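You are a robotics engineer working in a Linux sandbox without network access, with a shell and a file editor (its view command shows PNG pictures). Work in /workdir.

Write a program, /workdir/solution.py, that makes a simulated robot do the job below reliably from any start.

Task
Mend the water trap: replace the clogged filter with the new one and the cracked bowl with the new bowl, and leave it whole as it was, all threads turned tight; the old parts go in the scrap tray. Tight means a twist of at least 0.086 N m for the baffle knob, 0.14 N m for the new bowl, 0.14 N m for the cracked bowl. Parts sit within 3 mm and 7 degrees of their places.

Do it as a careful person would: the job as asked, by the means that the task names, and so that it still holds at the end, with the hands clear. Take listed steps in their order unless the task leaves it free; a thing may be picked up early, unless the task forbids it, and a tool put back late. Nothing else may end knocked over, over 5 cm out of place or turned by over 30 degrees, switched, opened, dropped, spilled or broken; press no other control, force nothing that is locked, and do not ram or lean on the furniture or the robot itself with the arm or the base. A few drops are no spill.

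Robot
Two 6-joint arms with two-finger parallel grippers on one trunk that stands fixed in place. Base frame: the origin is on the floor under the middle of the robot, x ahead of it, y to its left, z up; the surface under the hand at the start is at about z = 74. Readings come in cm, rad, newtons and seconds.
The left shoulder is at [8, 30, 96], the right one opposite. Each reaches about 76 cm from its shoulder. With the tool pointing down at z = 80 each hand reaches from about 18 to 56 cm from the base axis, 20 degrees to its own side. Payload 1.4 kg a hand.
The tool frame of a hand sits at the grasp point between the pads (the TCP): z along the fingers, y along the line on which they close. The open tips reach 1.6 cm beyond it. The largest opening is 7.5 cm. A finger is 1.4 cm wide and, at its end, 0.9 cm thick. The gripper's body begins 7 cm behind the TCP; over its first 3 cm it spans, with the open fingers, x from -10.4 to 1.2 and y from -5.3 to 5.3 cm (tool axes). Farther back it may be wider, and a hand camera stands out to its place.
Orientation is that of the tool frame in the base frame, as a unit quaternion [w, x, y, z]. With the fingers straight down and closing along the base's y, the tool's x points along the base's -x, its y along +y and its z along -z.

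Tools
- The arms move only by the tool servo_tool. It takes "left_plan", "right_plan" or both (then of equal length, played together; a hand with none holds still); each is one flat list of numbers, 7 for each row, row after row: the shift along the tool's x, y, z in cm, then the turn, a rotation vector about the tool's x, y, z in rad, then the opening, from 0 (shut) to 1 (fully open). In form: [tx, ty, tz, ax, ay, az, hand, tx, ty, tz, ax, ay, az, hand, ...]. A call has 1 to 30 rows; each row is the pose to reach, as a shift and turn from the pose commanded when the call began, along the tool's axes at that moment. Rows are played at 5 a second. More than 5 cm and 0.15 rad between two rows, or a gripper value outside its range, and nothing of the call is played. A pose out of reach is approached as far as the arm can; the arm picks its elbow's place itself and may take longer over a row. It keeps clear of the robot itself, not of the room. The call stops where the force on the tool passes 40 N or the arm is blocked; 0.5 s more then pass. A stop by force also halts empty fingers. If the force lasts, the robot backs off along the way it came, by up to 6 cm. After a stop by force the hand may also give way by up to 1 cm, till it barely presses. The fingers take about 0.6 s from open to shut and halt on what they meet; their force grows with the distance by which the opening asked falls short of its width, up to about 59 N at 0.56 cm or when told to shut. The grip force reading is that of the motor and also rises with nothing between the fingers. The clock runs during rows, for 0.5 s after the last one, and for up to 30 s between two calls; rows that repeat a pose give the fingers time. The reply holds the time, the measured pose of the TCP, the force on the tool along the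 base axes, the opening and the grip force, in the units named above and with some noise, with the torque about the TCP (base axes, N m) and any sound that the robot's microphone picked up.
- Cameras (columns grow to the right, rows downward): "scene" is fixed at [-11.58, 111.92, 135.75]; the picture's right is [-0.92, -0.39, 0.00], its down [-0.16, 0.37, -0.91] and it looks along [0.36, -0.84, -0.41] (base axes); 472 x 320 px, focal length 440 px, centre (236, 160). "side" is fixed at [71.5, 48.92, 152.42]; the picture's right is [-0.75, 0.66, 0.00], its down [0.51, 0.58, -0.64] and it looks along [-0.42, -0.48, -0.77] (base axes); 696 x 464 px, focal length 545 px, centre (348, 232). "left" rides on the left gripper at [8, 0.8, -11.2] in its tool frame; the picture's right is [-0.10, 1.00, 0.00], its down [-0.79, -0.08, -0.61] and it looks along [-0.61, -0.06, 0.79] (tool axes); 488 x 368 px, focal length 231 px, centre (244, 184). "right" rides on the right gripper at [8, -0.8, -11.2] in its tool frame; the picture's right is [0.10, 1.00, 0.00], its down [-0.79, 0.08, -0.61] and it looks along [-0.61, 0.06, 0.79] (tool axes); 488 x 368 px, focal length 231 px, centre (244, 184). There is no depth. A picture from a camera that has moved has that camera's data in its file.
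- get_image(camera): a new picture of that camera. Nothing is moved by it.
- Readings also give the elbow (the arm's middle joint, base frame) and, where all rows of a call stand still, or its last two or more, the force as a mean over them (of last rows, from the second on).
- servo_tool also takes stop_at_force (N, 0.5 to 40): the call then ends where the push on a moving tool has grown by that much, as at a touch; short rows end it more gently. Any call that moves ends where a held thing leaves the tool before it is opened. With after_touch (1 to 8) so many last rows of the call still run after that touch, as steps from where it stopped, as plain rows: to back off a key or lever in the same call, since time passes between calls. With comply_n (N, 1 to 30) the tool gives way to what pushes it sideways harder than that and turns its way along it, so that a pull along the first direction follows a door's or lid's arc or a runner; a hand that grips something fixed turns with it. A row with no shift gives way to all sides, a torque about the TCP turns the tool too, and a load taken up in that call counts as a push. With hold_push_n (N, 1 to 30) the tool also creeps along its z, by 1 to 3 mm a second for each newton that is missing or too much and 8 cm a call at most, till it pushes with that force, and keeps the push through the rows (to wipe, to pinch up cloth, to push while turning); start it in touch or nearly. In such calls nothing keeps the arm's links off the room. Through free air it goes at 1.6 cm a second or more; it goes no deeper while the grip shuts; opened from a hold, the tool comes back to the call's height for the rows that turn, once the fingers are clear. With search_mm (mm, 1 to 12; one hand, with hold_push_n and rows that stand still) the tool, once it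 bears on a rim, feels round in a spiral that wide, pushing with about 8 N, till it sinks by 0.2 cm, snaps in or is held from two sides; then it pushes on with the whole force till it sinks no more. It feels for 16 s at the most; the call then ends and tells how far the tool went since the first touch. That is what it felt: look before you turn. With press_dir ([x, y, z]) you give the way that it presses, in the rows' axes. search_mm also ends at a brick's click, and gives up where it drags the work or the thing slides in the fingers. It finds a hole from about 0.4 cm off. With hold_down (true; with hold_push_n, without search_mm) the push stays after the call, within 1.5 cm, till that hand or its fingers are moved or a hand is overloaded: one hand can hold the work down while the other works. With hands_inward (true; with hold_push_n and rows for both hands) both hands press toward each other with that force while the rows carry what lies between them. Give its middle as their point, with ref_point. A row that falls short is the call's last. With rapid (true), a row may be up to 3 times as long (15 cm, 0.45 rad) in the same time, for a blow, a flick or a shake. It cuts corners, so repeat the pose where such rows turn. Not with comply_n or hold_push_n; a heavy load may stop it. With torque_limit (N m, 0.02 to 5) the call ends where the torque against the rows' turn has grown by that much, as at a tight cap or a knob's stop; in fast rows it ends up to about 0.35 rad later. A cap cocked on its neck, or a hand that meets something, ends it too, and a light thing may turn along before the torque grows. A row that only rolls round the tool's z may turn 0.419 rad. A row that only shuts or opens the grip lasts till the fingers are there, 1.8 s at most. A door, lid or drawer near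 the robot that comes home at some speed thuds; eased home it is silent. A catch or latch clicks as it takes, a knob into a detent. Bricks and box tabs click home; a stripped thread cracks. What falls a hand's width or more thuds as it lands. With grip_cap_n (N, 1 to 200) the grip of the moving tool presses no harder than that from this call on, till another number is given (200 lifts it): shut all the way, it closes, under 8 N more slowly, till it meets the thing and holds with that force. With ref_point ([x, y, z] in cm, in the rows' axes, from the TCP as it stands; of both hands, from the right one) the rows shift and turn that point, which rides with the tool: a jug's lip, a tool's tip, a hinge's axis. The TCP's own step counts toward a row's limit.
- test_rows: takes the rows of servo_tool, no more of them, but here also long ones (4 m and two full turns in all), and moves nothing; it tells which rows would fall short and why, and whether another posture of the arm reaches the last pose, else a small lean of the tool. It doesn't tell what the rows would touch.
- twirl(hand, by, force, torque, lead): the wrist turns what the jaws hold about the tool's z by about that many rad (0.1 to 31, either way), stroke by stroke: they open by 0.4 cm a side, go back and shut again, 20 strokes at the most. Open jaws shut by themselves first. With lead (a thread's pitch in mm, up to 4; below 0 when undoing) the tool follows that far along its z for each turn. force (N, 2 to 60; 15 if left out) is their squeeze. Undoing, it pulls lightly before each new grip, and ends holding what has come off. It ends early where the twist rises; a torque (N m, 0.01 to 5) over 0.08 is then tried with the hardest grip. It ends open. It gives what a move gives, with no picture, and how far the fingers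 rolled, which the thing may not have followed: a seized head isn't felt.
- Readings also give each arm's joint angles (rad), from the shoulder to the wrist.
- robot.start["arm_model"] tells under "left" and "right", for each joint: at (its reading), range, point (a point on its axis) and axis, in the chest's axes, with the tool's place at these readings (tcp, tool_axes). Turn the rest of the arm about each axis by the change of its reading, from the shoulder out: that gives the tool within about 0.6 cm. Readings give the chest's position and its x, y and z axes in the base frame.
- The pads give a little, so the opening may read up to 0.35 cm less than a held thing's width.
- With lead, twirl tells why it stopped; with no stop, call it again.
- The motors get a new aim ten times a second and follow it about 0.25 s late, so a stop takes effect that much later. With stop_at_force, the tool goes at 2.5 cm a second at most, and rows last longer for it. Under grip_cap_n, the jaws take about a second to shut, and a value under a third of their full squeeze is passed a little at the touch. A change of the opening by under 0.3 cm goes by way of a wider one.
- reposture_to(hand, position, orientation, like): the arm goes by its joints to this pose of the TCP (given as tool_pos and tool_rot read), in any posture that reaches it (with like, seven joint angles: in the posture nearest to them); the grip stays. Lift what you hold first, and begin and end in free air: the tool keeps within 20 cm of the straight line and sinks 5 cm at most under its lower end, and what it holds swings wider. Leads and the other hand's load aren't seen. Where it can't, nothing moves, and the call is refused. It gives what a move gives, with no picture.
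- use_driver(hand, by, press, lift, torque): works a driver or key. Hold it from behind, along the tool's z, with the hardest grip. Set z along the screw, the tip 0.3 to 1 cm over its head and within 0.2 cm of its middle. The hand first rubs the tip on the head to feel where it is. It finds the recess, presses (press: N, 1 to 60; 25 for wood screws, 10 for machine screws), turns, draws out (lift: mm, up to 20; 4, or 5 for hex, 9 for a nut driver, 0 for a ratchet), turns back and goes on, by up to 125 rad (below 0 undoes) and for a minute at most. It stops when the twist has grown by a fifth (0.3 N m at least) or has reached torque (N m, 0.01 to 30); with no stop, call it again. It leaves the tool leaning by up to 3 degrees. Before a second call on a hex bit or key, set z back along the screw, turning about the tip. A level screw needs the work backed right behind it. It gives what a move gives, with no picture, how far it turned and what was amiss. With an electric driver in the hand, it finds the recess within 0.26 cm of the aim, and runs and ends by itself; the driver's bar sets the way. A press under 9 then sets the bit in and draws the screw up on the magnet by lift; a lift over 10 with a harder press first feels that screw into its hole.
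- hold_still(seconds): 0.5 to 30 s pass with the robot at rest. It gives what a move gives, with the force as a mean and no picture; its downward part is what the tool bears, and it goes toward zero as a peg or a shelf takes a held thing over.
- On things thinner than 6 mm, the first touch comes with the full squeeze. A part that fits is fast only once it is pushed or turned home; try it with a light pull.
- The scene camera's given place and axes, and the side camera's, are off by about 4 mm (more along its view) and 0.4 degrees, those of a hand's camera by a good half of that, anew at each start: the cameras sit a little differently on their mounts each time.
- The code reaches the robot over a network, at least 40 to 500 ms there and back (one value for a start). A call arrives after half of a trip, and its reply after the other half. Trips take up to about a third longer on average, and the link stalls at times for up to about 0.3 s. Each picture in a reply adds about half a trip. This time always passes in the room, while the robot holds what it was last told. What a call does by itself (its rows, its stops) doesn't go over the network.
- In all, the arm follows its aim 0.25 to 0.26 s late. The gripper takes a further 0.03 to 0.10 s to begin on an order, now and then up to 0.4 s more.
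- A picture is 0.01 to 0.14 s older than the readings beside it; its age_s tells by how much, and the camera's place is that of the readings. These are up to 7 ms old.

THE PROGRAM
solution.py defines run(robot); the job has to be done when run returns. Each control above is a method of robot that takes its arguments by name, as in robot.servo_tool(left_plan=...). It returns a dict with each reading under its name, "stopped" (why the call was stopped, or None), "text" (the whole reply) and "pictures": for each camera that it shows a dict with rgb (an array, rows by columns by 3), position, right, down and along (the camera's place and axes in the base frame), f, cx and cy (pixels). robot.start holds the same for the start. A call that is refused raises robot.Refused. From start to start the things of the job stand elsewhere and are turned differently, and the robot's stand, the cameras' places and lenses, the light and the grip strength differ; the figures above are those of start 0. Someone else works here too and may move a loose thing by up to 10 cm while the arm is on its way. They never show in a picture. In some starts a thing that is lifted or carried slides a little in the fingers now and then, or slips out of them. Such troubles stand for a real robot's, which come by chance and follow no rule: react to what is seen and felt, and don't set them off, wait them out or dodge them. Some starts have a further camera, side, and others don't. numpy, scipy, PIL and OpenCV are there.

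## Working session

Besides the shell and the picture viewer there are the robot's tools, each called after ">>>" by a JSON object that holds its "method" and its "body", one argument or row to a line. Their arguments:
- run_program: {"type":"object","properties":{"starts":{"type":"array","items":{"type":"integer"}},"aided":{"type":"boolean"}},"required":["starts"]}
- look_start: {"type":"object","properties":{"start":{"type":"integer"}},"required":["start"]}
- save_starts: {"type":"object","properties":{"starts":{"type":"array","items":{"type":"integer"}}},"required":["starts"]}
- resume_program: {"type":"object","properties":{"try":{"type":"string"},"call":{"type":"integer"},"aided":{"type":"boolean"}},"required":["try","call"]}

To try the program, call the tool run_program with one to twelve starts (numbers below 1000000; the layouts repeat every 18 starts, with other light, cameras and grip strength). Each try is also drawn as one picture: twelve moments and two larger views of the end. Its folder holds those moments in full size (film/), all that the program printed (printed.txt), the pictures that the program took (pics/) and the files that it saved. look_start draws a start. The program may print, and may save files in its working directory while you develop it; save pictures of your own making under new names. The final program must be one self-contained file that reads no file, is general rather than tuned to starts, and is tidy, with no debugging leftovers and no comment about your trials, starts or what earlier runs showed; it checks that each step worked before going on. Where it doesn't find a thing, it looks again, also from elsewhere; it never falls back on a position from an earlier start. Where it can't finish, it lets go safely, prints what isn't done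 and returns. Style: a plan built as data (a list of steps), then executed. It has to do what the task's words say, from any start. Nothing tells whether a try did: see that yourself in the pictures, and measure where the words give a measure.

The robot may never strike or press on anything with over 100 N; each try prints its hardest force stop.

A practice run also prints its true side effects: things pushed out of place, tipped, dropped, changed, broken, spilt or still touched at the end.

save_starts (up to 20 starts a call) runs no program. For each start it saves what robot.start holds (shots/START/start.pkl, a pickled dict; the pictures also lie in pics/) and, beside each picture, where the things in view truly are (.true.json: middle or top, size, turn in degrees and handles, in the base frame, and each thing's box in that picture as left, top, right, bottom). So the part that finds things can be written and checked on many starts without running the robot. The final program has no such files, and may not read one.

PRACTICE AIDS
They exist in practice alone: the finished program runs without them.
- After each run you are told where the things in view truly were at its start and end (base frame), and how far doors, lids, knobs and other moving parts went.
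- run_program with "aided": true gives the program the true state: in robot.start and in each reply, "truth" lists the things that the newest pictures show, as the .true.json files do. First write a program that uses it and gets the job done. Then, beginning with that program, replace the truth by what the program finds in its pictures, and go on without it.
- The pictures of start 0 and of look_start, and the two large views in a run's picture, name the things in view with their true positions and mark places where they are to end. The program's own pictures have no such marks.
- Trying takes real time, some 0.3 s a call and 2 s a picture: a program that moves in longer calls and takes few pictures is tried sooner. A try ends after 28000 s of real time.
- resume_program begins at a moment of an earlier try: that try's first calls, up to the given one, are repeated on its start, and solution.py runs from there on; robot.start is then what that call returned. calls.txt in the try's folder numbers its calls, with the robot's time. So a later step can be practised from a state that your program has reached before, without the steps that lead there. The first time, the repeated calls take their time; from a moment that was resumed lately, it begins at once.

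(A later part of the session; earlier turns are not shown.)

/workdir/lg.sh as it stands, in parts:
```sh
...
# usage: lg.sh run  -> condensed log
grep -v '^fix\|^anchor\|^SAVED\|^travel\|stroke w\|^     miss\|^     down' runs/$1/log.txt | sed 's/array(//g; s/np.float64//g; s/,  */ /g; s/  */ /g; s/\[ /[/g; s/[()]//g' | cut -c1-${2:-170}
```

>>> {"method": "run_program", "body": {
  "starts": [57,61,62,63,65,68],
  "aided": true
}}

```text
start 57: the program ran to its end; ended at 1327 s after 503 calls; force stops 0; side effects: none; picture: runs/036_start57/film.png
truly, at the start (base frame, cm): new filter middle [38.0, 9.2, 76.2], turned -107.0 degrees; new bowl middle [50.0, -0.5, 78.6], turned 158.0 degrees; cracked bowl middle [40.5, -8.5, 81.6], turned -90.0 degrees; scrap tray top [41.0, -23.0, 75.4], turned -90.0 degrees; water trap head middle [40.0, -8.5, 78.7], turned -90.0 degrees; scrap tray middle [41.0, -23.0, 76.2], turned -90.0 degrees; repair board middle [45.5, -10.0, 75.0], turned -90.0 degrees
truly, at the end (base frame, cm): swirl vane middle [40.5, -8.4, 78.6], turned -92.0 degrees; new filter middle [40.5, -8.5, 80.4], turned -122.0 degrees; baffle knob middle [40.5, -8.5, 82.3], turned 0.0 degrees; new bowl middle [40.5, -8.5, 81.6], turned 157.0 degrees; clogged filter middle [37.8, -21.4, 76.6], turned -30.0 degrees; cracked bowl middle [44.6, -22.9, 79.0], turned 168.0 degrees; scrap tray top [41.0, -23.0, 75.4], turned -90.0 degrees; scrap tray middle [41.0, -23.0, 76.2], turned -90.0 degrees; water trap head middle [40.0, -8.5, 78.7], turned -91.0 degrees
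The water trap is mended.

start 61: the program ran to its end; ended at 1293 s after 468 calls; force stops 0; side effects: none; picture: runs/036_start61/film.png
truly, at the start (base frame, cm): new filter middle [50.3, 5.5, 76.2], turned 138.0 degrees; new bowl middle [42.8, 6.7, 78.6], turned 139.0 degrees; cracked bowl middle [40.5, -8.5, 81.6], turned -90.0 degrees; scrap tray top [41.0, -23.0, 75.4], turned -90.0 degrees; scrap tray middle [41.0, -23.0, 76.2], turned -90.0 degrees; water trap head middle [40.0, -8.5, 78.7], turned -90.0 degrees; repair board middle [45.5, -10.0, 75.0], turned -90.0 degrees
truly, at the end (base frame, cm): swirl vane middle [40.5, -8.6, 78.6], turned -91.0 degrees; new filter middle [40.5, -8.5, 80.4], turned -121.0 degrees; baffle knob middle [40.5, -8.5, 82.3], turned 1.0 degrees; new bowl middle [40.5, -8.5, 81.6], turned 140.0 degrees; clogged filter middle [38.6, -23.1, 76.6], turned 0.0 degrees; cracked bowl middle [45.0, -23.1, 79.0], turned 169.0 degrees; scrap tray top [41.0, -23.0, 75.4], turned -90.0 degrees; scrap tray middle [41.0, -23.0, 76.2], turned -90.0 degrees; water trap head middle [40.1, -8.5, 78.7], turned -91.0 degrees
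The water trap is mended.

start 62: the program ran to its end; ended at 1367 s after 500 calls; force stops 0; side effects: none; picture: runs/036_start62/film.png
truly, at the start (base frame, cm): new filter middle [40.2, 24.4, 76.2], turned 71.0 degrees; new bowl middle [42.8, 14.4, 78.6], turned 171.0 degrees; cracked bowl middle [35.5, 11.5, 81.6], turned -90.0 degrees; scrap tray top [36.0, -3.0, 75.4], turned -90.0 degrees; scrap tray middle [36.0, -3.0, 76.2], turned -90.0 degrees; water trap head middle [35.0, 11.5, 78.7], turned -90.0 degrees; repair board middle [40.5, 10.0, 75.0], turned -90.0 degrees
truly, at the end (base frame, cm): swirl vane middle [35.5, 11.6, 78.6], turned -93.0 degrees; new filter middle [35.5, 11.5, 80.4], turned 27.0 degrees; baffle knob middle [35.5, 11.5, 82.3], turned -4.0 degrees; new bowl middle [35.5, 11.5, 81.6], turned 169.0 degrees; clogged filter middle [38.7, -1.0, 76.6], turned -135.0 degrees; cracked bowl middle [32.0, -2.7, 79.0], turned 5.0 degrees; scrap tray top [36.0, -3.0, 75.4], turned -90.0 degrees; water trap head middle [35.0, 11.5, 78.7], turned -91.0 degrees; repair board middle [40.5, 10.0, 75.0], turned -90.0 degrees
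The water trap is mended.

start 63: the program ran to its end; ended at 1222 s after 483 calls; force stops 0; side effects: none; picture: runs/036_start63/film.png
truly, at the start (base frame, cm): new filter middle [40.9, 6.5, 76.2], turned 25.0 degrees; new bowl middle [38.8, -4.4, 78.6], turned 83.0 degrees; cracked bowl middle [30.5, -3.5, 81.6], turned -90.0 degrees; scrap tray top [31.0, -18.0, 75.4], turned -90.0 degrees; scrap tray middle [31.0, -18.0, 76.2], turned -90.0 degrees; water trap head middle [30.1, -3.5, 78.7], turned -90.0 degrees; repair board middle [35.5, -5.0, 75.0], turned -90.0 degrees; trap leaflet middle [65.5, -5.1, 87.3], turned -90.0 degrees
truly, at the end (base frame, cm): swirl vane middle [30.5, -3.5, 78.6], turned -91.0 degrees; new filter middle [30.5, -3.5, 80.4], turned -22.0 degrees; new bowl middle [30.5, -3.5, 81.6], turned 79.0 degrees; clogged filter middle [28.2, -16.7, 76.6], turned -60.0 degrees; cracked bowl middle [34.9, -18.0, 79.0], turned -65.0 degrees; scrap tray top [31.0, -18.0, 75.4], turned -90.0 degrees; scrap tray middle [31.0, -18.0, 76.2], turned -90.0 degrees; water trap head middle [30.0, -3.5, 78.7], turned -91.0 degrees; repair board middle [35.5, -5.0, 75.0], turned -90.0 degrees
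The water trap is mended.

start 65: the program ran to its end; ended at 1342 s after 463 calls; force stops 0; side effects: none; picture: runs/036_start65/film.png
truly, at the start (base frame, cm): new filter middle [41.1, 9.8, 76.2], turned -179.0 degrees; new bowl middle [30.2, 24.4, 78.6], turned -152.0 degrees; cracked bowl middle [30.5, 6.5, 81.6], turned -90.0 degrees; scrap tray top [31.0, -8.0, 75.4], turned -90.0 degrees; scrap tray middle [31.0, -8.0, 76.2], turned -90.0 degrees; water trap head middle [30.0, 6.5, 78.7], turned -90.0 degrees; repair board middle [35.5, 5.0, 75.0], turned -90.0 degrees; trap leaflet middle [63.8, 4.3, 87.3], turned -88.0 degrees
truly, at the end (base frame, cm): new filter middle [30.4, 6.5, 80.4], turned 178.0 degrees; baffle knob middle [30.5, 6.5, 82.3], turned -38.0 degrees; new bowl middle [30.5, 6.5, 81.6], turned -152.0 degrees; clogged filter middle [28.8, -9.5, 76.6], turned -120.0 degrees; cracked bowl middle [35.5, -7.8, 79.0], turned -126.0 degrees; scrap tray top [31.0, -8.0, 75.4], turned -90.0 degrees; scrap tray middle [31.0, -8.0, 76.2], turned -90.0 degrees; water trap head middle [30.0, 6.5, 78.7], turned -91.0 degrees
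The water trap is mended.

start 68: the program ran to its end; ended at 1305 s after 445 calls; force stops 0; side effects: none; picture: runs/036_start68/film.png
truly, at the start (base frame, cm): new filter middle [21.6, 27.6, 75.2], turned -87.0 degrees; new bowl middle [28.7, 23.0, 78.6], turned 38.0 degrees; cracked bowl middle [30.5, 6.5, 81.6], turned -90.0 degrees; scrap tray top [31.0, -8.0, 75.4], turned -90.0 degrees; water trap head middle [30.0, 6.5, 78.7], turned -90.0 degrees; scrap tray middle [31.0, -8.0, 76.2], turned -90.0 degrees; repair board middle [35.5, 5.0, 75.0], turned -90.0 degrees; trap leaflet middle [66.8, 4.8, 87.3], turned -86.0 degrees
truly, at the end (base frame, cm): new filter middle [30.5, 6.6, 80.4], turned -87.0 degrees; baffle knob middle [30.5, 6.5, 82.3], turned 10.0 degrees; new bowl middle [30.5, 6.5, 81.6], turned 37.0 degrees; clogged filter middle [28.6, -8.0, 76.6], turned -134.0 degrees; cracked bowl middle [35.4, -8.0, 79.0], turned 118.0 degrees; scrap tray top [31.1, -8.0, 75.4], turned -90.0 degrees; scrap tray middle [31.1, -8.0, 76.2], turned -90.0 degrees; water trap head middle [30.0, 6.5, 78.7], turned -91.0 degrees
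The water trap is mended.
```

```bash
cd /workdir; for r in runs/036_*; do echo == $r; grep -n 'TROUBLE\|SLID\|NOTICED\|^search\|^   \[\|draw out' $r/log.txt | cut -c1-220; done; ls runs/036_start57; cat runs/036_start57/printed.txt
```

```text
== runs/036_start57
261:   [326 servo_tool t=942] stopped in row 12 (right hand): the torque grew by the amount asked; the commanded pose is now the measured one []
264:   [333 servo_tool t=957] stopped in row 13 (right hand): the torque grew by the amount asked; the commanded pose is now the measured one []
385:   [456 servo_tool t=1207] stopped in row 4 (right hand): the torque grew by the amount asked; the commanded pose is now the measured one []
388:   [463 servo_tool t=1226] stopped in row 22 (right hand): the torque grew by the amount asked; the commanded pose is now the measured one []
397:search scrap tray [ -4.65 -13.1    1.2 ]
== runs/036_start61
67:SLID? cracked bowl sunk 0.64 tipped 0.67 (array([-0.11, -0.02, -0.5 ,  0.  ,  0.01,  0.  ]), 'E[-0.02 -0.07 -0.01] t1')
286:   [348 servo_tool t=1004] stopped in row 11 (right hand): the torque grew by the amount asked; the commanded pose is now the measured one []
289:   [355 servo_tool t=1022] stopped in row 23 (right hand): the torque grew by the amount asked; the commanded pose is now the measured one []
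375:   [447 servo_tool t=1239] stopped in row 4 (right hand): the torque grew by the amount asked; the commanded pose is now the measured one []
378:   [454 servo_tool t=1258] stopped in row 22 (right hand): the torque grew by the amount asked; the commanded pose is now the measured one []
388:search scrap tray [ -4.42 -13.11   1.2 ]
== runs/036_start62
70:search scrap tray [ -4.62 -13.02   1.2 ]
296:   [365 servo_tool t=1036] stopped in row 8 (left hand): the torque grew by the amount asked; the commanded pose is now the measured one []
299:   [372 servo_tool t=1057] stopped in row 30 (left hand): the torque grew by the amount asked; the commanded pose is now the measured one []
366:   [451 servo_tool t=1246] stopped in row 4 (left hand): the torque grew by the amount asked; the commanded pose is now the measured one []
369:   [458 servo_tool t=1264] stopped in row 14 (left hand): the torque grew by the amount asked; the commanded pose is now the measured one []
378:search scrap tray [ -4.65 -13.06   1.2 ]
== runs/036_start63
296:   [369 servo_tool t=964] stopped in row 9 (right hand): the torque grew by the amount asked; the commanded pose is now the measured one []
299:   [376 servo_tool t=981] stopped in row 19 (right hand): the torque grew by the amount asked; the commanded pose is now the measured one []
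378:   [461 servo_tool t=1169] stopped in row 4 (right hand): the torque grew by the amount asked; the commanded pose is now the measured one []
381:   [468 servo_tool t=1185] stopped in row 13 (right hand): the torque grew by the amount asked; the commanded pose is now the measured one []
391:search scrap tray [ -4.75 -13.09   1.2 ]
== runs/036_start65
272:   [341 servo_tool t=1023] stopped in row 10 (left hand): the torque grew by the amount asked; the commanded pose is now the measured one []
276:   [353 servo_tool t=1061] stopped in row 5 (left hand): the torque grew by the amount asked; the commanded pose is now the measured one []
356:   [440 servo_tool t=1279] stopped in row 13 (left hand): the torque grew by the amount asked; the commanded pose is now the measured one []
359:   [447 servo_tool t=1297] stopped in row 25 (left hand): the torque grew by the amount asked; the commanded pose is now the measured one []
369:search scrap tray [ -4.68 -13.01   1.2 ]
== runs/036_start68
276:   [332 servo_tool t=1000] stopped in row 8 (left hand): the torque grew by the amount asked; the commanded pose is now the measured one []
280:   [344 servo_tool t=1039] stopped in row 4 (left hand): the torque grew by the amount asked; the commanded pose is now the measured one []
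351:   [422 servo_tool t=1243] stopped in row 4 (left hand): the torque grew by the amount asked; the commanded pose is now the measured one []
354:   [429 servo_tool t=1260] stopped in row 12 (left hand): the torque grew by the amount asked; the commanded pose is now the measured one []
364:search scrap tray [ -4.41 -13.06   1.2 ]
calls.pkl
calls.txt
film
film.png
log.txt
pics
printed.txt
solution.py
state_0_0.pkl
state_10_343.pkl
state_11_427.pkl
state_12_472.pkl
state_1_27.pkl
state_2_64.pkl
state_3_71.pkl
state_4_156.pkl
state_5_163.pkl
state_6_181.pkl
state_7_186.pkl
state_8_223.pkl
state_9_255.pkl
views.pkl
The water trap is mended.
```

View /workdir/runs/036_start68/film.png

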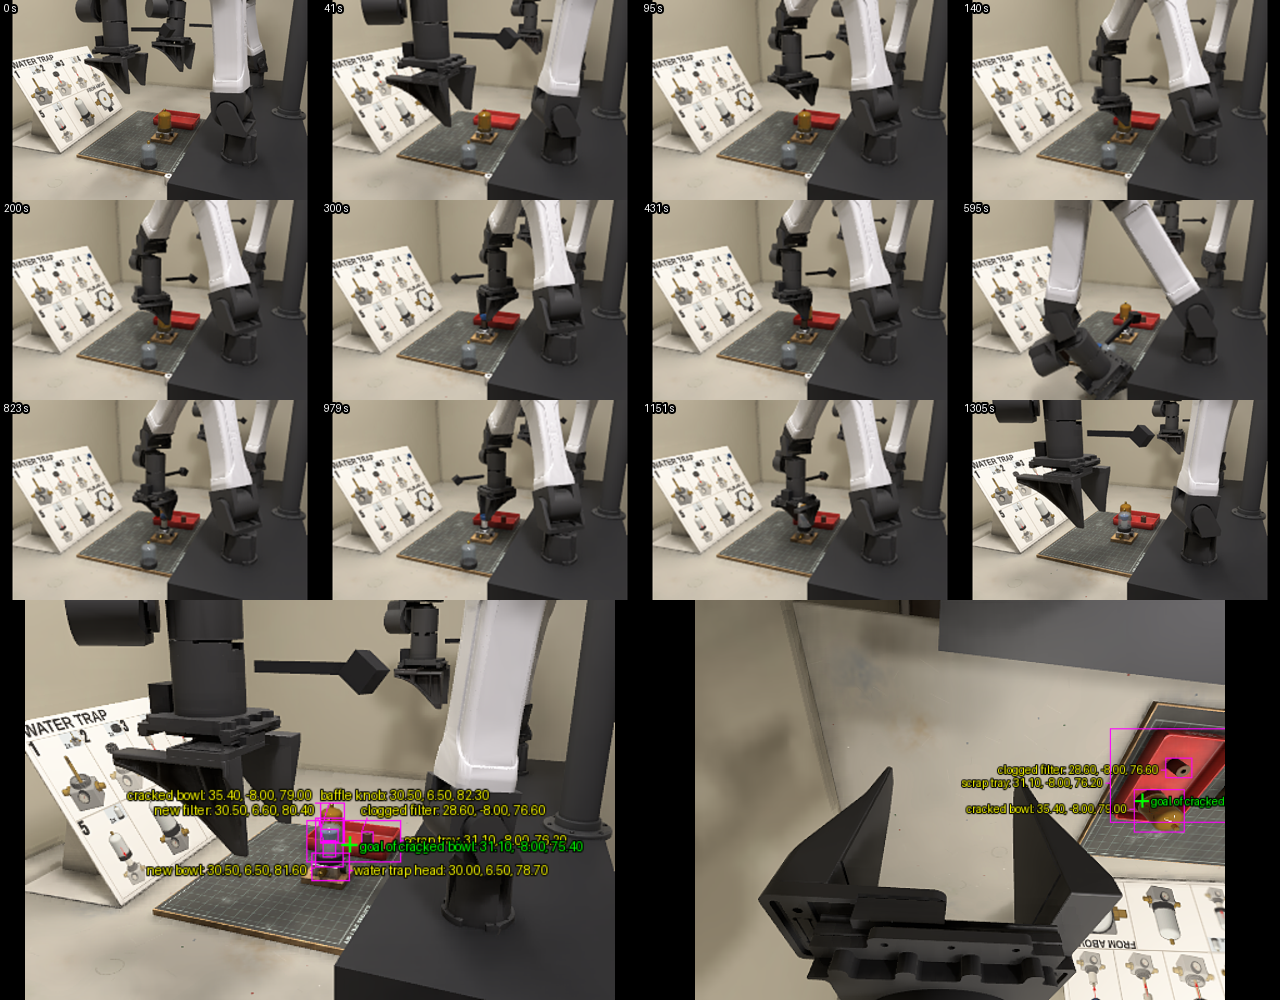

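>>> {"method": "run_program", "body": {
  "starts": [100,101,102,103,104,105,106,107,108,109,110,111],
  "aided": true
}}

```text
start 100: the program ran to its end; ended at 1255 s after 469 calls; force stops 0; side effects: none; picture: runs/037_start100/film.png
truly, at the start (base frame, cm): new filter middle [52.6, 8.3, 76.2], turned -35.0 degrees; new bowl middle [56.5, 0.7, 78.6], turned -156.0 degrees; cracked bowl middle [45.5, -8.5, 81.6], turned -90.0 degrees; scrap tray top [46.0, -23.0, 75.4], turned -90.0 degrees; water trap head middle [45.1, -8.5, 78.7], turned -90.0 degrees; scrap tray middle [46.0, -23.0, 76.2], turned -90.0 degrees; repair board middle [50.5, -10.0, 75.0], turned -90.0 degrees
truly, at the end (base frame, cm): swirl vane middle [45.5, -8.5, 78.6], turned -91.0 degrees; new filter middle [45.5, -8.5, 80.4], turned -51.0 degrees; baffle knob middle [45.5, -8.5, 82.3], turned -1.0 degrees; new bowl middle [45.5, -8.5, 81.6], turned -156.0 degrees; clogged filter middle [43.4, -21.5, 76.6], turned 44.0 degrees; cracked bowl middle [47.8, -23.7, 79.0], turned -88.0 degrees; scrap tray top [46.0, -23.0, 75.4], turned -90.0 degrees; scrap tray middle [46.0, -23.0, 76.2], turned -90.0 degrees
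The water trap is mended.

start 101: the program ran to its end; ended at 1192 s after 459 calls; force stops 0; side effects: none; picture: runs/037_start101/film.png
truly, at the start (base frame, cm): new filter middle [41.1, 9.8, 76.2], turned -179.0 degrees; new bowl middle [30.2, 24.4, 78.6], turned -152.0 degrees; cracked bowl middle [30.5, 6.5, 81.6], turned -90.0 degrees; scrap tray top [31.0, -8.0, 75.4], turned -90.0 degrees; scrap tray middle [31.0, -8.0, 76.2], turned -90.0 degrees; water trap head middle [30.0, 6.5, 78.7], turned -90.0 degrees; repair board middle [35.5, 5.0, 75.0], turned -90.0 degrees; trap leaflet middle [63.8, 4.3, 87.3], turned -88.0 degrees
truly, at the end (base frame, cm): new filter middle [30.5, 6.5, 80.4], turned 180.0 degrees; baffle knob middle [30.5, 6.5, 82.3], turned -33.0 degrees; new bowl middle [30.5, 6.5, 81.6], turned -152.0 degrees; clogged filter middle [28.9, -9.4, 76.6], turned -119.0 degrees; cracked bowl middle [35.6, -7.9, 79.0], turned -77.0 degrees; scrap tray top [31.0, -8.0, 75.4], turned -90.0 degrees; scrap tray middle [31.0, -8.0, 76.2], turned -90.0 degrees; water trap head middle [30.0, 6.5, 78.7], turned -91.0 degrees
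The water trap is mended.

start 102: the program ran to its end; ended at 1421 s after 487 calls; force stops 0; side effects: none; picture: runs/037_start102/film.png
truly, at the start (base frame, cm): new filter middle [45.7, 6.8, 76.2], turned 124.0 degrees; new bowl middle [35.7, 12.7, 78.6], turned 142.0 degrees; cracked bowl middle [35.5, -3.5, 81.6], turned -90.0 degrees; scrap tray top [36.0, -18.0, 75.4], turned -90.0 degrees; scrap tray middle [36.0, -18.0, 76.2], turned -90.0 degrees; water trap head middle [35.0, -3.5, 78.7], turned -90.0 degrees; repair board middle [40.5, -5.0, 75.0], turned -90.0 degrees; trap leaflet middle [70.0, -5.3, 87.3], turned -95.0 degrees
truly, at the end (base frame, cm): swirl vane middle [35.5, -3.6, 78.6], turned -92.0 degrees; new filter middle [35.5, -3.5, 80.4], turned 122.0 degrees; baffle knob middle [35.5, -3.5, 82.3], turned 134.0 degrees; new bowl middle [35.5, -3.5, 81.6], turned 141.0 degrees; clogged filter middle [39.6, -18.1, 76.6], turned -88.0 degrees; cracked bowl middle [33.1, -17.7, 79.0], turned 78.0 degrees; scrap tray top [36.0, -18.0, 75.4], turned -90.0 degrees; scrap tray middle [36.0, -18.0, 76.2], turned -90.0 degrees
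The water trap is mended.

start 103: the program ran to its end; ended at 1250 s after 454 calls; force stops 0; side effects: none; picture: runs/037_start103/film.png
truly, at the start (base frame, cm): new filter middle [28.2, 8.3, 76.2], turned 106.0 degrees; new bowl middle [26.9, 29.5, 77.6], turned -112.0 degrees; cracked bowl middle [35.5, 6.5, 81.6], turned -90.0 degrees; scrap tray top [36.0, -8.0, 75.4], turned -90.0 degrees; water trap head middle [35.0, 6.5, 78.7], turned -90.0 degrees; scrap tray middle [36.0, -8.0, 76.2], turned -90.0 degrees; repair board middle [40.5, 5.0, 75.0], turned -90.0 degrees; trap leaflet middle [70.1, 4.6, 87.3], turned -87.0 degrees
truly, at the end (base frame, cm): new filter middle [35.5, 6.5, 80.4], turned 105.0 degrees; new bowl middle [35.5, 6.5, 81.6], turned -126.0 degrees; clogged filter middle [38.6, -8.1, 76.6], turned 0.0 degrees; cracked bowl middle [32.2, -7.0, 79.0], turned 112.0 degrees; scrap tray top [36.0, -8.0, 75.4], turned -90.0 degrees; scrap tray middle [36.0, -8.0, 76.2], turned -90.0 degrees; water trap head middle [35.0, 6.5, 78.7], turned -91.0 degrees
The water trap is mended.

start 104: the program ran to its end; ended at 1274 s after 441 calls; force stops 0; side effects: none; picture: runs/037_start104/film.png
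truly, at the start (base frame, cm): new filter middle [21.6, 27.6, 75.2], turned -87.0 degrees; new bowl middle [28.7, 23.0, 78.6], turned 38.0 degrees; cracked bowl middle [30.5, 6.5, 81.6], turned -90.0 degrees; scrap tray top [31.0, -8.0, 75.4], turned -90.0 degrees; scrap tray middle [31.0, -8.0, 76.2], turned -90.0 degrees; water trap head middle [30.0, 6.5, 78.7], turned -90.0 degrees; repair board middle [35.5, 5.0, 75.0], turned -90.0 degrees; trap leaflet middle [66.8, 4.8, 87.3], turned -86.0 degrees
truly, at the end (base frame, cm): new filter middle [30.5, 6.5, 80.4], turned -90.0 degrees; baffle knob middle [30.5, 6.5, 82.3], turned 12.0 degrees; new bowl middle [30.5, 6.5, 81.6], turned 37.0 degrees; clogged filter middle [28.5, -8.2, 76.6], turned -134.0 degrees; cracked bowl middle [35.6, -8.0, 79.0], turned 103.0 degrees; scrap tray top [31.0, -8.0, 75.4], turned -90.0 degrees; scrap tray middle [31.0, -8.0, 76.2], turned -90.0 degrees; water trap head middle [30.0, 6.5, 78.7], turned -91.0 degrees
The water trap is mended.

start 105: the program ran to its end; ended at 1254 s after 482 calls; force stops 0; side effects: none; picture: runs/037_start105/film.png
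truly, at the start (base frame, cm): new filter middle [39.9, -7.2, 76.2], turned 138.0 degrees; new bowl middle [34.8, 9.7, 78.6], turned 51.0 degrees; cracked bowl middle [30.5, -8.5, 81.6], turned -90.0 degrees; scrap tray top [31.0, -23.0, 75.4], turned -90.0 degrees; scrap tray middle [31.0, -23.0, 76.2], turned -90.0 degrees; water trap head middle [30.0, -8.5, 78.7], turned -90.0 degrees; repair board middle [35.5, -10.0, 75.0], turned -90.0 degrees
truly, at the end (base frame, cm): swirl vane middle [30.4, -8.5, 78.6], turned -91.0 degrees; new filter middle [30.4, -8.5, 80.4], turned 131.0 degrees; baffle knob middle [30.5, -8.5, 82.3], turned -86.0 degrees; new bowl middle [30.5, -8.5, 81.6], turned 6.0 degrees; clogged filter middle [28.3, -21.3, 76.6], turned -44.0 degrees; cracked bowl middle [34.8, -23.0, 79.0], turned -18.0 degrees; scrap tray top [31.0, -23.0, 75.4], turned -90.0 degrees; scrap tray middle [31.0, -23.0, 76.2], turned -90.0 degrees; water trap head middle [30.0, -8.5, 78.7], turned -91.0 degrees; repair board middle [35.5, -10.0, 75.0], turned -90.0 degrees
The water trap is mended.

start 106: the program ran to its end; ended at 1211 s after 467 calls; force stops 0; side effects: none; picture: runs/037_start106/film.png
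truly, at the start (base frame, cm): new filter middle [22.9, 14.7, 75.2], turned -39.0 degrees; new bowl middle [26.4, 5.6, 78.6], turned -175.0 degrees; cracked bowl middle [35.5, 6.5, 81.6], turned -90.0 degrees; scrap tray top [36.0, -8.0, 75.4], turned -90.0 degrees; scrap tray middle [36.0, -8.0, 76.2], turned -90.0 degrees; water trap head middle [35.0, 6.5, 78.7], turned -90.0 degrees; repair board middle [40.5, 5.0, 75.0], turned -90.0 degrees; trap leaflet middle [69.5, 5.0, 87.3], turned -90.0 degrees
truly, at the end (base frame, cm): swirl vane middle [35.5, 6.5, 78.6], turned -92.0 degrees; new filter middle [35.5, 6.5, 80.4], turned -55.0 degrees; baffle knob middle [35.5, 6.5, 82.3], turned 15.0 degrees; new bowl middle [35.5, 6.5, 81.6], turned -175.0 degrees; clogged filter middle [39.0, -8.2, 76.6], turned 16.0 degrees; cracked bowl middle [32.0, -8.0, 79.0], turned 90.0 degrees; scrap tray top [36.0, -8.0, 75.4], turned -90.0 degrees; water trap head middle [35.0, 6.5, 78.7], turned -91.0 degrees; scrap tray middle [36.0, -8.0, 76.2], turned -90.0 degrees
Trouble while trying to put the baffle knob on the stud: the baffle knob slid in the fingers and needs a new grip
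The water trap is mended.

start 107: the program ran to its end; ended at 1488 s after 629 calls; force stops 0; side effects: none; picture: runs/037_start107/film.png
truly, at the start (base frame, cm): new filter middle [53.2, 1.2, 76.2], turned 135.0 degrees; new bowl middle [39.2, 14.2, 78.6], turned -131.0 degrees; cracked bowl middle [40.5, -3.5, 81.6], turned -90.0 degrees; scrap tray top [41.0, -18.0, 75.4], turned -90.0 degrees; scrap tray middle [41.0, -18.0, 76.2], turned -90.0 degrees; water trap head middle [40.0, -3.5, 78.7], turned -90.0 degrees; repair board middle [45.5, -5.0, 75.0], turned -90.0 degrees
truly, at the end (base frame, cm): swirl vane middle [40.4, -3.5, 78.6], turned -91.0 degrees; new filter middle [40.5, -3.5, 80.4], turned 134.0 degrees; baffle knob middle [40.5, -3.5, 82.3], turned -17.0 degrees; new bowl middle [40.5, -3.5, 81.6], turned -132.0 degrees; clogged filter middle [38.4, -17.9, 76.6], turned 15.0 degrees; cracked bowl middle [44.6, -18.1, 79.0], turned 159.0 degrees; scrap tray top [41.0, -18.0, 75.4], turned -90.0 degrees; scrap tray middle [41.0, -18.0, 76.2], turned -90.0 degrees
Trouble while trying to put the new bowl on the trap: the new bowl does not go over the stud
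The water trap is mended.

start 108: the program ran to its end; ended at 1292 s after 440 calls; force stops 0; side effects: none; picture: runs/037_start108/film.png
truly, at the start (base frame, cm): new filter middle [27.9, 35.4, 75.2], turned -115.0 degrees; new bowl middle [24.7, 21.6, 78.6], turned 123.0 degrees; cracked bowl middle [30.5, 11.5, 81.6], turned -90.0 degrees; scrap tray top [31.0, -3.0, 75.4], turned -90.0 degrees; scrap tray middle [31.0, -3.0, 76.2], turned -90.0 degrees; water trap head middle [30.0, 11.5, 78.7], turned -90.0 degrees; repair board middle [35.5, 10.0, 75.0], turned -90.0 degrees; trap leaflet middle [65.9, 9.9, 87.3], turned -91.0 degrees
truly, at the end (base frame, cm): swirl vane middle [30.5, 11.5, 78.6], turned -92.0 degrees; new filter middle [30.5, 11.5, 80.4], turned -119.0 degrees; baffle knob middle [30.5, 11.5, 82.3], turned -3.0 degrees; new bowl middle [30.5, 11.5, 81.6], turned 106.0 degrees; clogged filter middle [28.3, -4.7, 76.6], turned -135.0 degrees; cracked bowl middle [35.0, -3.2, 79.0], turned -118.0 degrees; scrap tray top [31.0, -3.0, 75.4], turned -90.0 degrees; water trap head middle [30.0, 11.5, 78.7], turned -91.0 degrees; repair board middle [35.5, 10.0, 75.0], turned -90.0 degrees
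The water trap is mended.

start 109: the program ran to its end; ended at 1271 s after 427 calls; force stops 0; side effects: none; picture: runs/037_start109/film.png
truly, at the start (base frame, cm): new filter middle [22.4, 21.4, 76.2], turned 140.0 degrees; new bowl middle [42.8, 12.6, 78.6], turned -15.0 degrees; cracked bowl middle [30.5, 6.5, 81.6], turned -90.0 degrees; scrap tray top [31.0, -8.0, 75.4], turned -90.0 degrees; scrap tray middle [31.0, -8.0, 76.2], turned -90.0 degrees; water trap head middle [30.0, 6.5, 78.7], turned -90.0 degrees; repair board middle [35.5, 5.0, 75.0], turned -90.0 degrees; trap leaflet middle [63.8, 4.2, 87.3], turned -95.0 degrees
truly, at the end (base frame, cm): new filter middle [30.5, 6.5, 80.4], turned 121.0 degrees; baffle knob middle [30.5, 6.5, 82.3], turned 6.0 degrees; new bowl middle [30.5, 6.5, 81.6], turned -47.0 degrees; clogged filter middle [28.4, -9.5, 76.6], turned -121.0 degrees; cracked bowl middle [35.7, -6.8, 79.0], turned -160.0 degrees; scrap tray top [31.0, -8.0, 75.4], turned -90.0 degrees; scrap tray middle [31.0, -8.0, 76.2], turned -90.0 degrees; water trap head middle [30.1, 6.5, 78.7], turned -91.0 degrees
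The water trap is mended.

start 110: the program ran to its end; ended at 5350 s after 2024 calls; force stops 0; side effects: none; picture: runs/037_start110/film.png
truly, at the start (base frame, cm): new filter middle [22.1, -6.9, 76.2], turned -167.0 degrees; new bowl middle [37.3, -4.5, 78.6], turned 55.0 degrees; cracked bowl middle [30.5, -3.5, 81.6], turned -90.0 degrees; scrap tray top [31.0, -18.0, 75.4], turned -90.0 degrees; scrap tray middle [31.0, -18.0, 76.2], turned -90.0 degrees; water trap head middle [30.0, -3.5, 78.7], turned -90.0 degrees; repair board middle [35.5, -5.0, 75.0], turned -90.0 degrees; trap leaflet middle [66.3, -5.6, 87.3], turned -91.0 degrees
truly, at the end (base frame, cm): swirl vane middle [30.5, -3.4, 78.6], turned -89.0 degrees; new filter middle [22.1, -6.9, 76.2], turned -167.0 degrees; baffle knob middle [30.5, 6.9, 75.7], turned 14.0 degrees; new bowl middle [37.3, -4.5, 78.6], turned 55.0 degrees; clogged filter middle [33.0, -18.2, 76.6], turned -134.0 degrees; cracked bowl middle [27.2, -17.8, 79.0], turned 43.0 degrees; scrap tray top [31.0, -18.0, 75.4], turned -90.0 degrees; scrap tray middle [31.0, -18.0, 76.2], turned -90.0 degrees; water trap head middle [30.0, -3.5, 78.7], turned -90.0 degrees
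Trouble while trying to put the new filter on the stud: the new filter could not be picked up
Trouble while trying to put the new filter on the stud: the new filter could not be picked up
Trouble while trying to put the new filter on the stud: the new filter could not be picked up
Trouble while trying to put the new filter on the stud: the new filter could not be picked up
Trouble while trying to put the new filter on the stud: the new filter could not be picked up
Trouble while trying to put the new filter on the stud: the new filter could not be picked up
Trouble while trying to put the new filter on the stud: the new filter could not be picked up
Not done: put the new filter on the stud; put the baffle knob on the stud; screw the baffle knob tight; put the new bowl on the trap; screw the new bowl tight; check that the old parts are in the tray

start 111: the program ran to its end; ended at 1185 s after 445 calls; force stops 0; side effects: none; picture: runs/037_start111/film.png
truly, at the start (base frame, cm): new filter middle [38.0, 9.2, 76.2], turned -107.0 degrees; new bowl middle [50.0, -0.5, 78.6], turned 158.0 degrees; cracked bowl middle [40.5, -8.5, 81.6], turned -90.0 degrees; scrap tray top [41.0, -23.0, 75.4], turned -90.0 degrees; scrap tray middle [41.0, -23.0, 76.2], turned -90.0 degrees; water trap head middle [40.0, -8.5, 78.7], turned -90.0 degrees; repair board middle [45.5, -10.0, 75.0], turned -90.0 degrees
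truly, at the end (base frame, cm): swirl vane middle [40.5, -8.5, 78.6], turned -91.0 degrees; new filter middle [40.5, -8.5, 80.4], turned -126.0 degrees; baffle knob middle [40.5, -8.5, 82.3], turned -24.0 degrees; new bowl middle [40.5, -8.5, 81.6], turned 157.0 degrees; clogged filter middle [38.5, -21.2, 76.6], turned -29.0 degrees; cracked bowl middle [45.0, -23.0, 79.0], turned 167.0 degrees; scrap tray top [41.0, -23.0, 75.4], turned -90.0 degrees; scrap tray middle [41.0, -23.0, 76.2], turned -90.0 degrees; water trap head middle [40.1, -8.5, 78.7], turned -91.0 degrees
The water trap is mended.
```

```bash
cd /workdir; grep -n '===== 7' -A70 runs/037_start110/log.txt | head -90 | sed 's/array(//g; s/np.float64//g; s/,  */ /g; s/  */ /g; s/\[ /[/g; s/[()]//g' | cut -c1-190
```

```text
146:===== 7 put the new filter on the stud
147-SAVED 7 at call 185 t=524 cpu 59
148-choose new filter -inf None
149-choose new filter 2.04 'left' [-12.77 -1.51 1.94] [-0.67 -0.39 -0.64] 2.2
150-travel right [-13.08 -36.05 23. ] yaw -0.0 lift 1 short 0.00
151-travel left [-12.77 -1.51 10.5 ] yaw -2.6 lift 5 short -0.07
152-no fix left pw 0.00
153- confirm new filter q 0.90 shown 1.00 [-0.51 -0.17 -0.09] 'E[-0.52 -0.15 -0.09] t0'
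154-spot scrap tray 0.00 None None
155-spot baffle knob 0.00 None None
156-spot new bowl 0.00 None None
157-no fix left pw 0.00
158- confirm new filter q 0.20 shown 0.74 [0.18 0.1 0.11] 'E[-0.35 -0.04 0.11] t0'
159-spot new filter 0.00 None None
160-search new filter [-13.92 -2.05 1.2 ]
161-travel left [-13.92 -2.05 14.5 ] yaw -0.2 lift 3 short 0.00
162-fix left pw 0.69 n 340 surprise 1 [-0.01 0.05 -0.01] [0.1 -0.05 0.07]
163-travel left [-12.35 -5.74 14.5 ] yaw 0.6 lift 1 short 0.00
164-fix left pw 0.80 n 347 surprise 3 [-0.06 0.02 -0.03] [0.2 -0.16 -0.06]
165-spot new filter 0.00 None None
166-travel left [4.92 7.96 15. ] yaw -0.0 lift 1 short 0.00
167-fix left pw 0.87 n 839 surprise 1 [0.06 -0.01 0.03] [0.02 0.04 -0.04]
168-travel left [4.92 13.96 15. ] yaw -0.9 lift 1 short 0.00
169-fix left pw 0.74 n 1162 surprise 1 [0.02 0.03 -0.02] [0.09 0.01 -0.06]
170-travel left [-4.08 12.96 18. ] yaw 0.2 lift 1 short 0.00
171-fix left pw 0.92 n 657 surprise 1 [0.01 0.08 0. ] [0.04 -0.02 0.02]
172-anchor [0. 0. 0.] [2757.95 2792.36 3043.58]
173-travel left [7.92 19.95 16. ] yaw 0.5 lift 1 short 0.00
174-fix left pw 0.66 n 701 surprise 1 [0.05 -0.06 0. ] [-0.04 -0. -0.08]
175-travel left [6.92 33.95 17. ] yaw -0.6 lift 1 short 0.00
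176-fix left pw 0.69 n 300 surprise 1 [0.06 0.02 -0.04] [-0.15 0.01 -0.06]
177-travel left [-6.08 32.95 20. ] yaw 0.1 lift 1 short 0.00
178-fix left pw 0.91 n 535 surprise 3 [-0.13 0.08 0.02] [0.03 -0.14 0.09]
179-anchor [0. 0. 0.] [2866.06 2875.83 3143.48]
180-travel left [-13.08 47.95 23. ] yaw -0.0 lift 1 short 0.00
181-travel right [4.92 3.96 15. ] yaw -0.0 lift 1 short 0.00
182-fix right pw 0.72 n 942 surprise 0 [-0. -0.05 0.02] [0.04 -0.04 -0.05]
183-travel right [4.92 -2.04 15. ] yaw 0.9 lift 1 short 0.00
184-fix right pw 0.66 n 1230 surprise 1 [-0.03 0.07 0. ] [-0.03 0.09 0.08]
185-travel right [-4.08 -1.04 18. ] yaw -0.2 lift 1 short 0.00
186-fix right pw 0.77 n 631 surprise 0 [-0.01 -0.01 -0.04] [-0.07 -0.03 -0.01]
187-anchor [0. 0. 0.] [2749.2 2832.07 3164.56]
188-travel right [7.92 -8.04 16. ] yaw -0.5 lift 1 short 0.00
189-fix right pw 0.79 n 782 surprise 2 [0.03 0.04 0.02] [0.18 0.06 0.09]
190-travel right [6.92 -22.05 17. ] yaw 0.6 lift 1 short 0.00
191-fix right pw 0.65 n 267 surprise 1 [0.07 -0.03 -0.03] [-0.02 -0.01 0.08]
192-travel right [-6.08 -21.05 20. ] yaw -0.1 lift 1 short 0.00
193-fix right pw 0.80 n 558 surprise 1 [-0.06 -0.06 0.03] [-0.09 -0.04 0.04]
194-anchor [0. 0. 0.] [2956.36 3030.15 3354.58]
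195-spot new filter 0.33 [-13.48 -2.01 -0.1 ] [0.01 0.01 1. ] E[-0.07 -0.11 -0.1 ] t0
196-choose new filter -inf None
197-choose new filter 1.44 'left' [-12.82 -1.63 1.94] [-0.67 -0.39 -0.64] 2.2
198-travel right [-13.08 -36.05 23. ] yaw -0.0 lift 1 short 0.00
199-travel left [-12.82 -1.63 10.5 ] yaw -2.6 lift 5 short 0.00
200-no fix left pw 0.00
201- confirm new filter q 0.75 shown 1.00 [-0.45 -0.03 -0.1 ] 'E[-0.51 -0.14 -0.1 ] t0'
202-spot scrap tray 0.00 None None
203-spot baffle knob 0.00 None None
204-spot new bowl 0.00 None None
205-no fix left pw 0.00
206- confirm new filter q 0.20 shown 0.78 [-0.82 -1.11 -0.25] 'E[-1.33 -1.25 -0.25] t0'
207-spot new filter 0.00 None None
208-search new filter [-13.91 -2.04 1.2 ]
209-travel left [-13.91 -2.04 14.5 ] yaw -0.2 lift 4 short 0.00
210-fix left pw 0.71 n 353 surprise 0 [-0.03 0.02 0. ] [0.03 -0.04 0.04]
211-travel left [-12.35 -5.72 14.5 ] yaw 0.6 lift 1 short 0.00
212-fix left pw 0.78 n 368 surprise 1 [-0.06 -0.03 -0.06] [0.08 -0.1 -0.04]
213-spot new filter 0.00 None None
214-travel left [4.92 7.96 15. ] yaw -0.0 lift 1 short 0.00
215-fix left pw 0.82 n 858 surprise 1 [0.07 0. 0.01] [0.01 0.06 -0.03]
216-travel left [4.92 13.96 15. ] yaw -0.9 lift 1 short 0.00
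--
493:===== 7 put the new filter on the stud
494-SAVED 7 at call 455 t=1234 cpu 156
495-search new filter [-13.92 -2. 1.2 ]
496-travel left [-13.92 -2. 14.5 ] yaw -0.2 lift 3 short 0.00
497-fix left pw 0.65 n 346 surprise 0 [-0.01 0. 0.02] [0.02 -0.01 0.05]
498-travel left [-12.36 -5.68 14.5 ] yaw 0.6 lift 1 short 0.00
499-fix left pw 0.80 n 359 surprise 1 [-0.05 -0.03 -0.01] [0.04 -0.05 -0.03]
500-spot new filter 0.00 None None
501-travel left [4.92 7.96 15. ] yaw -0.0 lift 1 short 0.00
502-fix left pw 0.79 n 854 surprise 1 [0.08 -0.01 0.01] [-0.08 0.11 0.03]
503-travel left [4.92 13.96 15. ] yaw -0.9 lift 1 short 0.00
504-fix left pw 0.76 n 1136 surprise 1 [-0.01 0.05 0.01] [0.06 0.05 -0.01]
505-travel left [-4.08 12.96 18. ] yaw 0.2 lift 1 short 0.00
506-fix left pw 0.93 n 665 surprise 0 [-0.02 0.01 -0.02] [0.01 0.02 0.03]
507-anchor [0. 0. 0.] [2773.44 2811.89 3061.32]
508-travel left [7.92 19.95 16. ] yaw 0.5 lift 1 short 0.00
509-fix left pw 0.67 n 701 surprise 1 [0.05 0.01 0.03] [0.03 -0.03 -0.04]
510-travel left [6.92 33.95 17. ] yaw -0.6 lift 1 short 0.00
```

```bash
cd /workdir && grep -n '===== 10' -A110 runs/037_start107/log.txt | head -120 | sed 's/array(//g; s/np.float64//g; s/,  */ /g; s/  */ /g; s/\[ /[/g; s/[()]//g' | cut -c1-170
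```

```text
285:===== 10 put the new bowl on the trap
286-SAVED 10 at call 351 t=981 cpu 88
287-choose new bowl 5.41 'right' [-6.6 18.72 3.55] [0.26 0.45 -0.85] 2.2
288-travel right [-6.6 18.72 10.5 ] yaw 1.0 lift 2 short 0.00
289-fix right pw 0.68 n 578 surprise 0 [0.05 0.02 0.02] [0.04 0.04 -0.01]
290- confirm new bowl q 0.70 shown 1.00 [-0.01 0.04 0.03] 'E[-0. 0.07 0.01] t0'
291-spot scrap tray 0.00 None None
292-fix right pw 0.78 n 680 surprise 0 [0.01 -0.02 -0.01] [-0.02 -0.01 -0.02]
293- confirm new bowl q 0.67 shown 1.00 [-0.02 0.03 0.01] 'E[0.02 0.1 -0.02] t0'
294-fix right pw 0.88 n 733 surprise 1 [-0.03 0.01 -0.03] [0.02 0.01 0.06]
295- confirm new bowl q 0.70 shown 1.00 [0.06 0.11 -0.03] 'E[0.1 0.25 -0.06] t0'
296- at the part miss [-0.11 0.18 -0.16]
297-fix right pw 0.89 n 773 surprise 11 [-0.02 0.01 -0.05] [0.03 0.09 0.06]
298- gripped new bowl 4.06
299- confirm new bowl q 0.64 shown 1.00 [-0.06 0.07 -0.01] 'E[0.1 0.26 -0.04] t0'
300-fix right pw 0.75 n 669 surprise 2 [0. -0.01 -0.05] [-0.13 0.11 -0.02]
301- in hand new bowl q 0.73 of 0.63 shift 0.04 err E[0.17 0.3 -0.04] t1 w 4.06
302-travel right [-5.31 0.84 13.12] yaw 1.0 lift 2 short 0.00
303-fix right pw 0.88 n 559 surprise 5 [0.06 -0.03 0.17] [0.13 -0.21 -0.02]
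304- in hand new bowl q 0.64 of 0.63 shift 0.01 err E[0.19 0.27 -0.03] t0 w 4.06
305-spot scrap tray 0.00 None None
306-fix right pw 0.89 n 589 surprise 9 [-0.04 0.02 -0.1 ] [-0.08 0.09 0.01]
307- in hand new bowl q 0.65 of 0.63 shift 0.02 err E[0.18 0.24 0.01] t0 w 4.06
308- miss [0.01 0.05] above 0.43
309- miss [0.02 0.02] above 0.41
310-fix right pw 0.89 n 584 surprise 9 [0.01 -0. -0.05] [-0.02 0.1 -0. ]
311- in hand new bowl q 0.63 of 0.63 shift 0.01 err E[0.16 0.28 0.02] t0 w 4.06
312- miss [0.04 0.02] above 0.45
313- dipped [-0.18 -0.09 -0.59]
314-fix right pw 0.86 n 628 surprise 2 [0.03 0. 0.04] [0.02 -0.02 -0. ]
315- in hand new bowl q 0.68 of 0.63 shift 0.02 err E[0.1 0.26 -0.01] t2 w 4.06
316-fix right pw 0.95 n 711 surprise 1 [-0.04 -0.01 -0.02] [-0.09 0.02 -0.07]
317- in hand new bowl q 0.69 of 0.63 shift 0.02 err E[0.12 0.28 -0.02] t0 w 4.06
318- miss [0.03 0.05] above 0.51
319- miss [0. 0.06] above 0.48
320- miss [0.04 0.02] above 0.48
321-fix right pw 0.92 n 697 surprise 4 [0.02 0.03 -0.03] [0.06 0.04 0.05]
322- in hand new bowl q 0.69 of 0.63 shift 0.02 err E[0.18 0.22 -0.01] t0 w 4.06
323- miss [0.08 0. ] above 0.52
324- miss [0.03 0.02] above 0.45
325- dipped [-0.07 -0.05 -0.25]
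326- dipped [-0.07 -0.04 -0.29]
327-fix right pw 0.93 n 731 surprise 20 [0.05 -0.03 0.11] [-0. -0.18 -0.07]
328- in hand new bowl q 0.72 of 0.63 shift 0.02 err E[0.11 0.26 -0.03] t1 w 4.06
329-fix right pw 0.92 n 710 surprise 19 [-0.01 -0.07 -0.12] [-0.07 0.12 -0.03]
330- head 264 [0. 0. 0.] risen 0.159 still 0.086 rise [-0.2 -0.14 0.45] E[0.49 -0. 0.05] t0
331-fix right pw 0.91 n 686 surprise 0 [0.01 0. 0.01] [0. 0.05 -0. ]
332- in hand new bowl q 0.70 of 0.63 shift 0.02 err E[0.13 0.21 -0.04] t0 w 4.06
333- miss [0.14 0.15] above 0.39
334- miss [0.14 0.03] above 0.37
335- miss [-0.09 0.07] above 0.42
336- miss [-0.06 0.05] above 0.42
337- miss [-0.02 0.01] above 0.42
338-fix right pw 0.93 n 706 surprise 0 [0.01 -0.01 -0.01] [-0.01 -0.02 0.02]
339- in hand new bowl q 0.69 of 0.63 shift 0.02 err E[0.17 0.22 -0.06] t0 w 4.06
340- miss [-0.01 0.04] above 0.46
341- dipped [-0.06 -0.03 -0.25]
342- dipped [-0.07 -0.02 -0.28]
343-fix right pw 0.93 n 722 surprise 17 [0.05 -0.03 0.1 ] [0.07 -0.12 -0.05]
344- in hand new bowl q 0.72 of 0.63 shift 0.02 err E[0.13 0.23 -0.04] t1 w 4.06
345-fix right pw 0.89 n 715 surprise 14 [-0.06 0.03 -0.11] [-0.03 0.08 0.04]
346- head 276 [0. 0. 0.05] risen 0.153 still 0.086 rise [-0.18 -0.15 0.51] E[0.49 -0. 0.05] t0
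347-fix right pw 0.92 n 682 surprise 1 [-0.02 0. 0.01] [-0.02 0.05 -0. ]
348- in hand new bowl q 0.72 of 0.63 shift 0.02 err E[0.17 0.25 -0.04] t1 w 4.06
349- miss [0.38 0.14] above 0.39
350- miss [0.19 0.14] above 0.42
351- miss [-0.06 -0. ] above 0.51
352- miss [-0.03 -0.03] above 0.50
353-fix right pw 0.94 n 689 surprise 2 [-0.01 -0. -0.04] [-0.03 0.03 0.02]
354- in hand new bowl q 0.69 of 0.63 shift 0.02 err E[0.14 0.23 0.01] t1 w 4.06
355- miss [0. -0.03] above 0.54
356- dipped [-0.09 0.01 -0.26]
357- dipped [-0.09 0.01 -0.3 ]
358-fix right pw 0.92 n 727 surprise 27 [0.08 0. 0.12] [0.09 -0.13 -0.08]
359- in hand new bowl q 0.70 of 0.63 shift 0.02 err E[0.17 0.24 -0.04] t0 w 4.06
360-fix right pw 0.93 n 728 surprise 10 [-0.08 0.01 -0.07] [-0.04 0.08 0.03]
361- head 276 [0. 0. 0.] risen 0.156 still 0.087 rise [-0.17 -0.13 0.55] E[0.49 -0. 0.05] t0
362-fix right pw 0.93 n 729 surprise 1 [0.02 -0.02 -0.04] [-0.06 0.01 0.01]
363- in hand new bowl q 0.69 of 0.63 shift 0.02 err E[0.09 0.23 -0.04] t0 w 4.06
364- miss [0.03 0.09] above 0.38
365- miss [0.04 0.01] above 0.35
366-fix right pw 0.94 n 715 surprise 1 [0.01 0.01 -0.01] [0.02 -0. 0.03]
367- in hand new bowl q 0.70 of 0.63 shift 0.02 err E[0.16 0.29 -0.02] t0 w 4.06
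368- miss [0.07 0.03] above 0.40
369- miss [-0.03 -0.01] above 0.37
370- dipped [-0.05 -0.02 -0.24]
371- dipped [-0.05 -0.02 -0.28]
372-fix right pw 0.92 n 745 surprise 17 [0. 0.04 0.12] [0.05 -0.12 0.08]
373- in hand new bowl q 0.70 of 0.63 shift 0.02 err E[0.09 0.25 -0.04] t1 w 4.06
374-fix right pw 0.93 n 690 surprise 5 [-0.03 0. -0.08] [-0.01 0.07 -0.01]
375- head 303 [0. 0. 0.05] risen 0.158 still 0.099 rise [-0.15 -0.1 0.83] E[0.49 -0. 0.05] t0
376-fix right pw 0.94 n 709 surprise 5 [0.02 -0.08 -0.02] [-0.1 0.02 -0.06]
377- in hand new bowl q 0.70 of 0.63 shift 0.02 err E[0.14 0.2 -0.01] t0 w 4.06
378- miss [0.07 0.1 ] above 0.52
379- miss [0.08 0.1 ] above 0.50
380- miss [0.09 0.05] above 0.51
381- miss [0.07 0.04] above 0.51
382- miss [0.07 0.03] above 0.51
383- miss [0.05 0.02] above 0.51
384- miss [0.05 0.01] above 0.52
385-fix right pw 0.91 n 712 surprise 3 [0.01 0.03 -0.04] [0.04 0. 0.02]
386- in hand new bowl q 0.69 of 0.63 shift 0.01 err E[0.17 0.3 -0.05] t0 w 4.06
387- miss [0.06 0. ] above 0.57
388- miss [0. -0.03] above 0.52
389- dipped [-0.06 -0.03 -0.22]
390- dipped [-0.06 -0.03 -0.25]
391-fix right pw 0.92 n 724 surprise 17 [-0.01 0.04 0.12] [0.02 -0.09 0.08]
392- in hand new bowl q 0.71 of 0.63 shift 0.02 err E[0.13 0.21 -0.02] t1 w 4.06
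393-fix right pw 0.90 n 710 surprise 2 [0. 0.01 -0.05] [-0.01 0.04 -0.01]
394- head 278 [0. 0. 0.] risen 0.161 still 0.091 rise [-0.12 -0.08 0.53] E[0.49 -0. 0.05] t0
395-fix right pw 0.97 n 721 surprise 2 [0.02 -0.04 0. ] [0.04 0.02 -0.09]
--
473:===== 10 put the new bowl on the trap
474-SAVED 10 at call 510 t=1197 cpu 107
475-choose new bowl 5.88 'right' [-9.99 11.4 3.75] [0. 0. -1.] 2.2
476-travel right [-9.99 11.4 10.5 ] yaw 2.1 lift 2 short 0.00
477-fix right pw 0.74 n 894 surprise 0 [0.01 -0.02 0.02] [0.02 0.02 -0.07]
478- confirm new bowl q 0.64 shown 1.00 [-0.02 0.02 -0.1 ] 'E[0. 0.06 -0.12] t0'
479-spot scrap tray 0.00 None None
480-fix right pw 0.73 n 959 surprise 5 [0.05 -0.07 -0.01] [-0.12 -0.07 -0.02]
```

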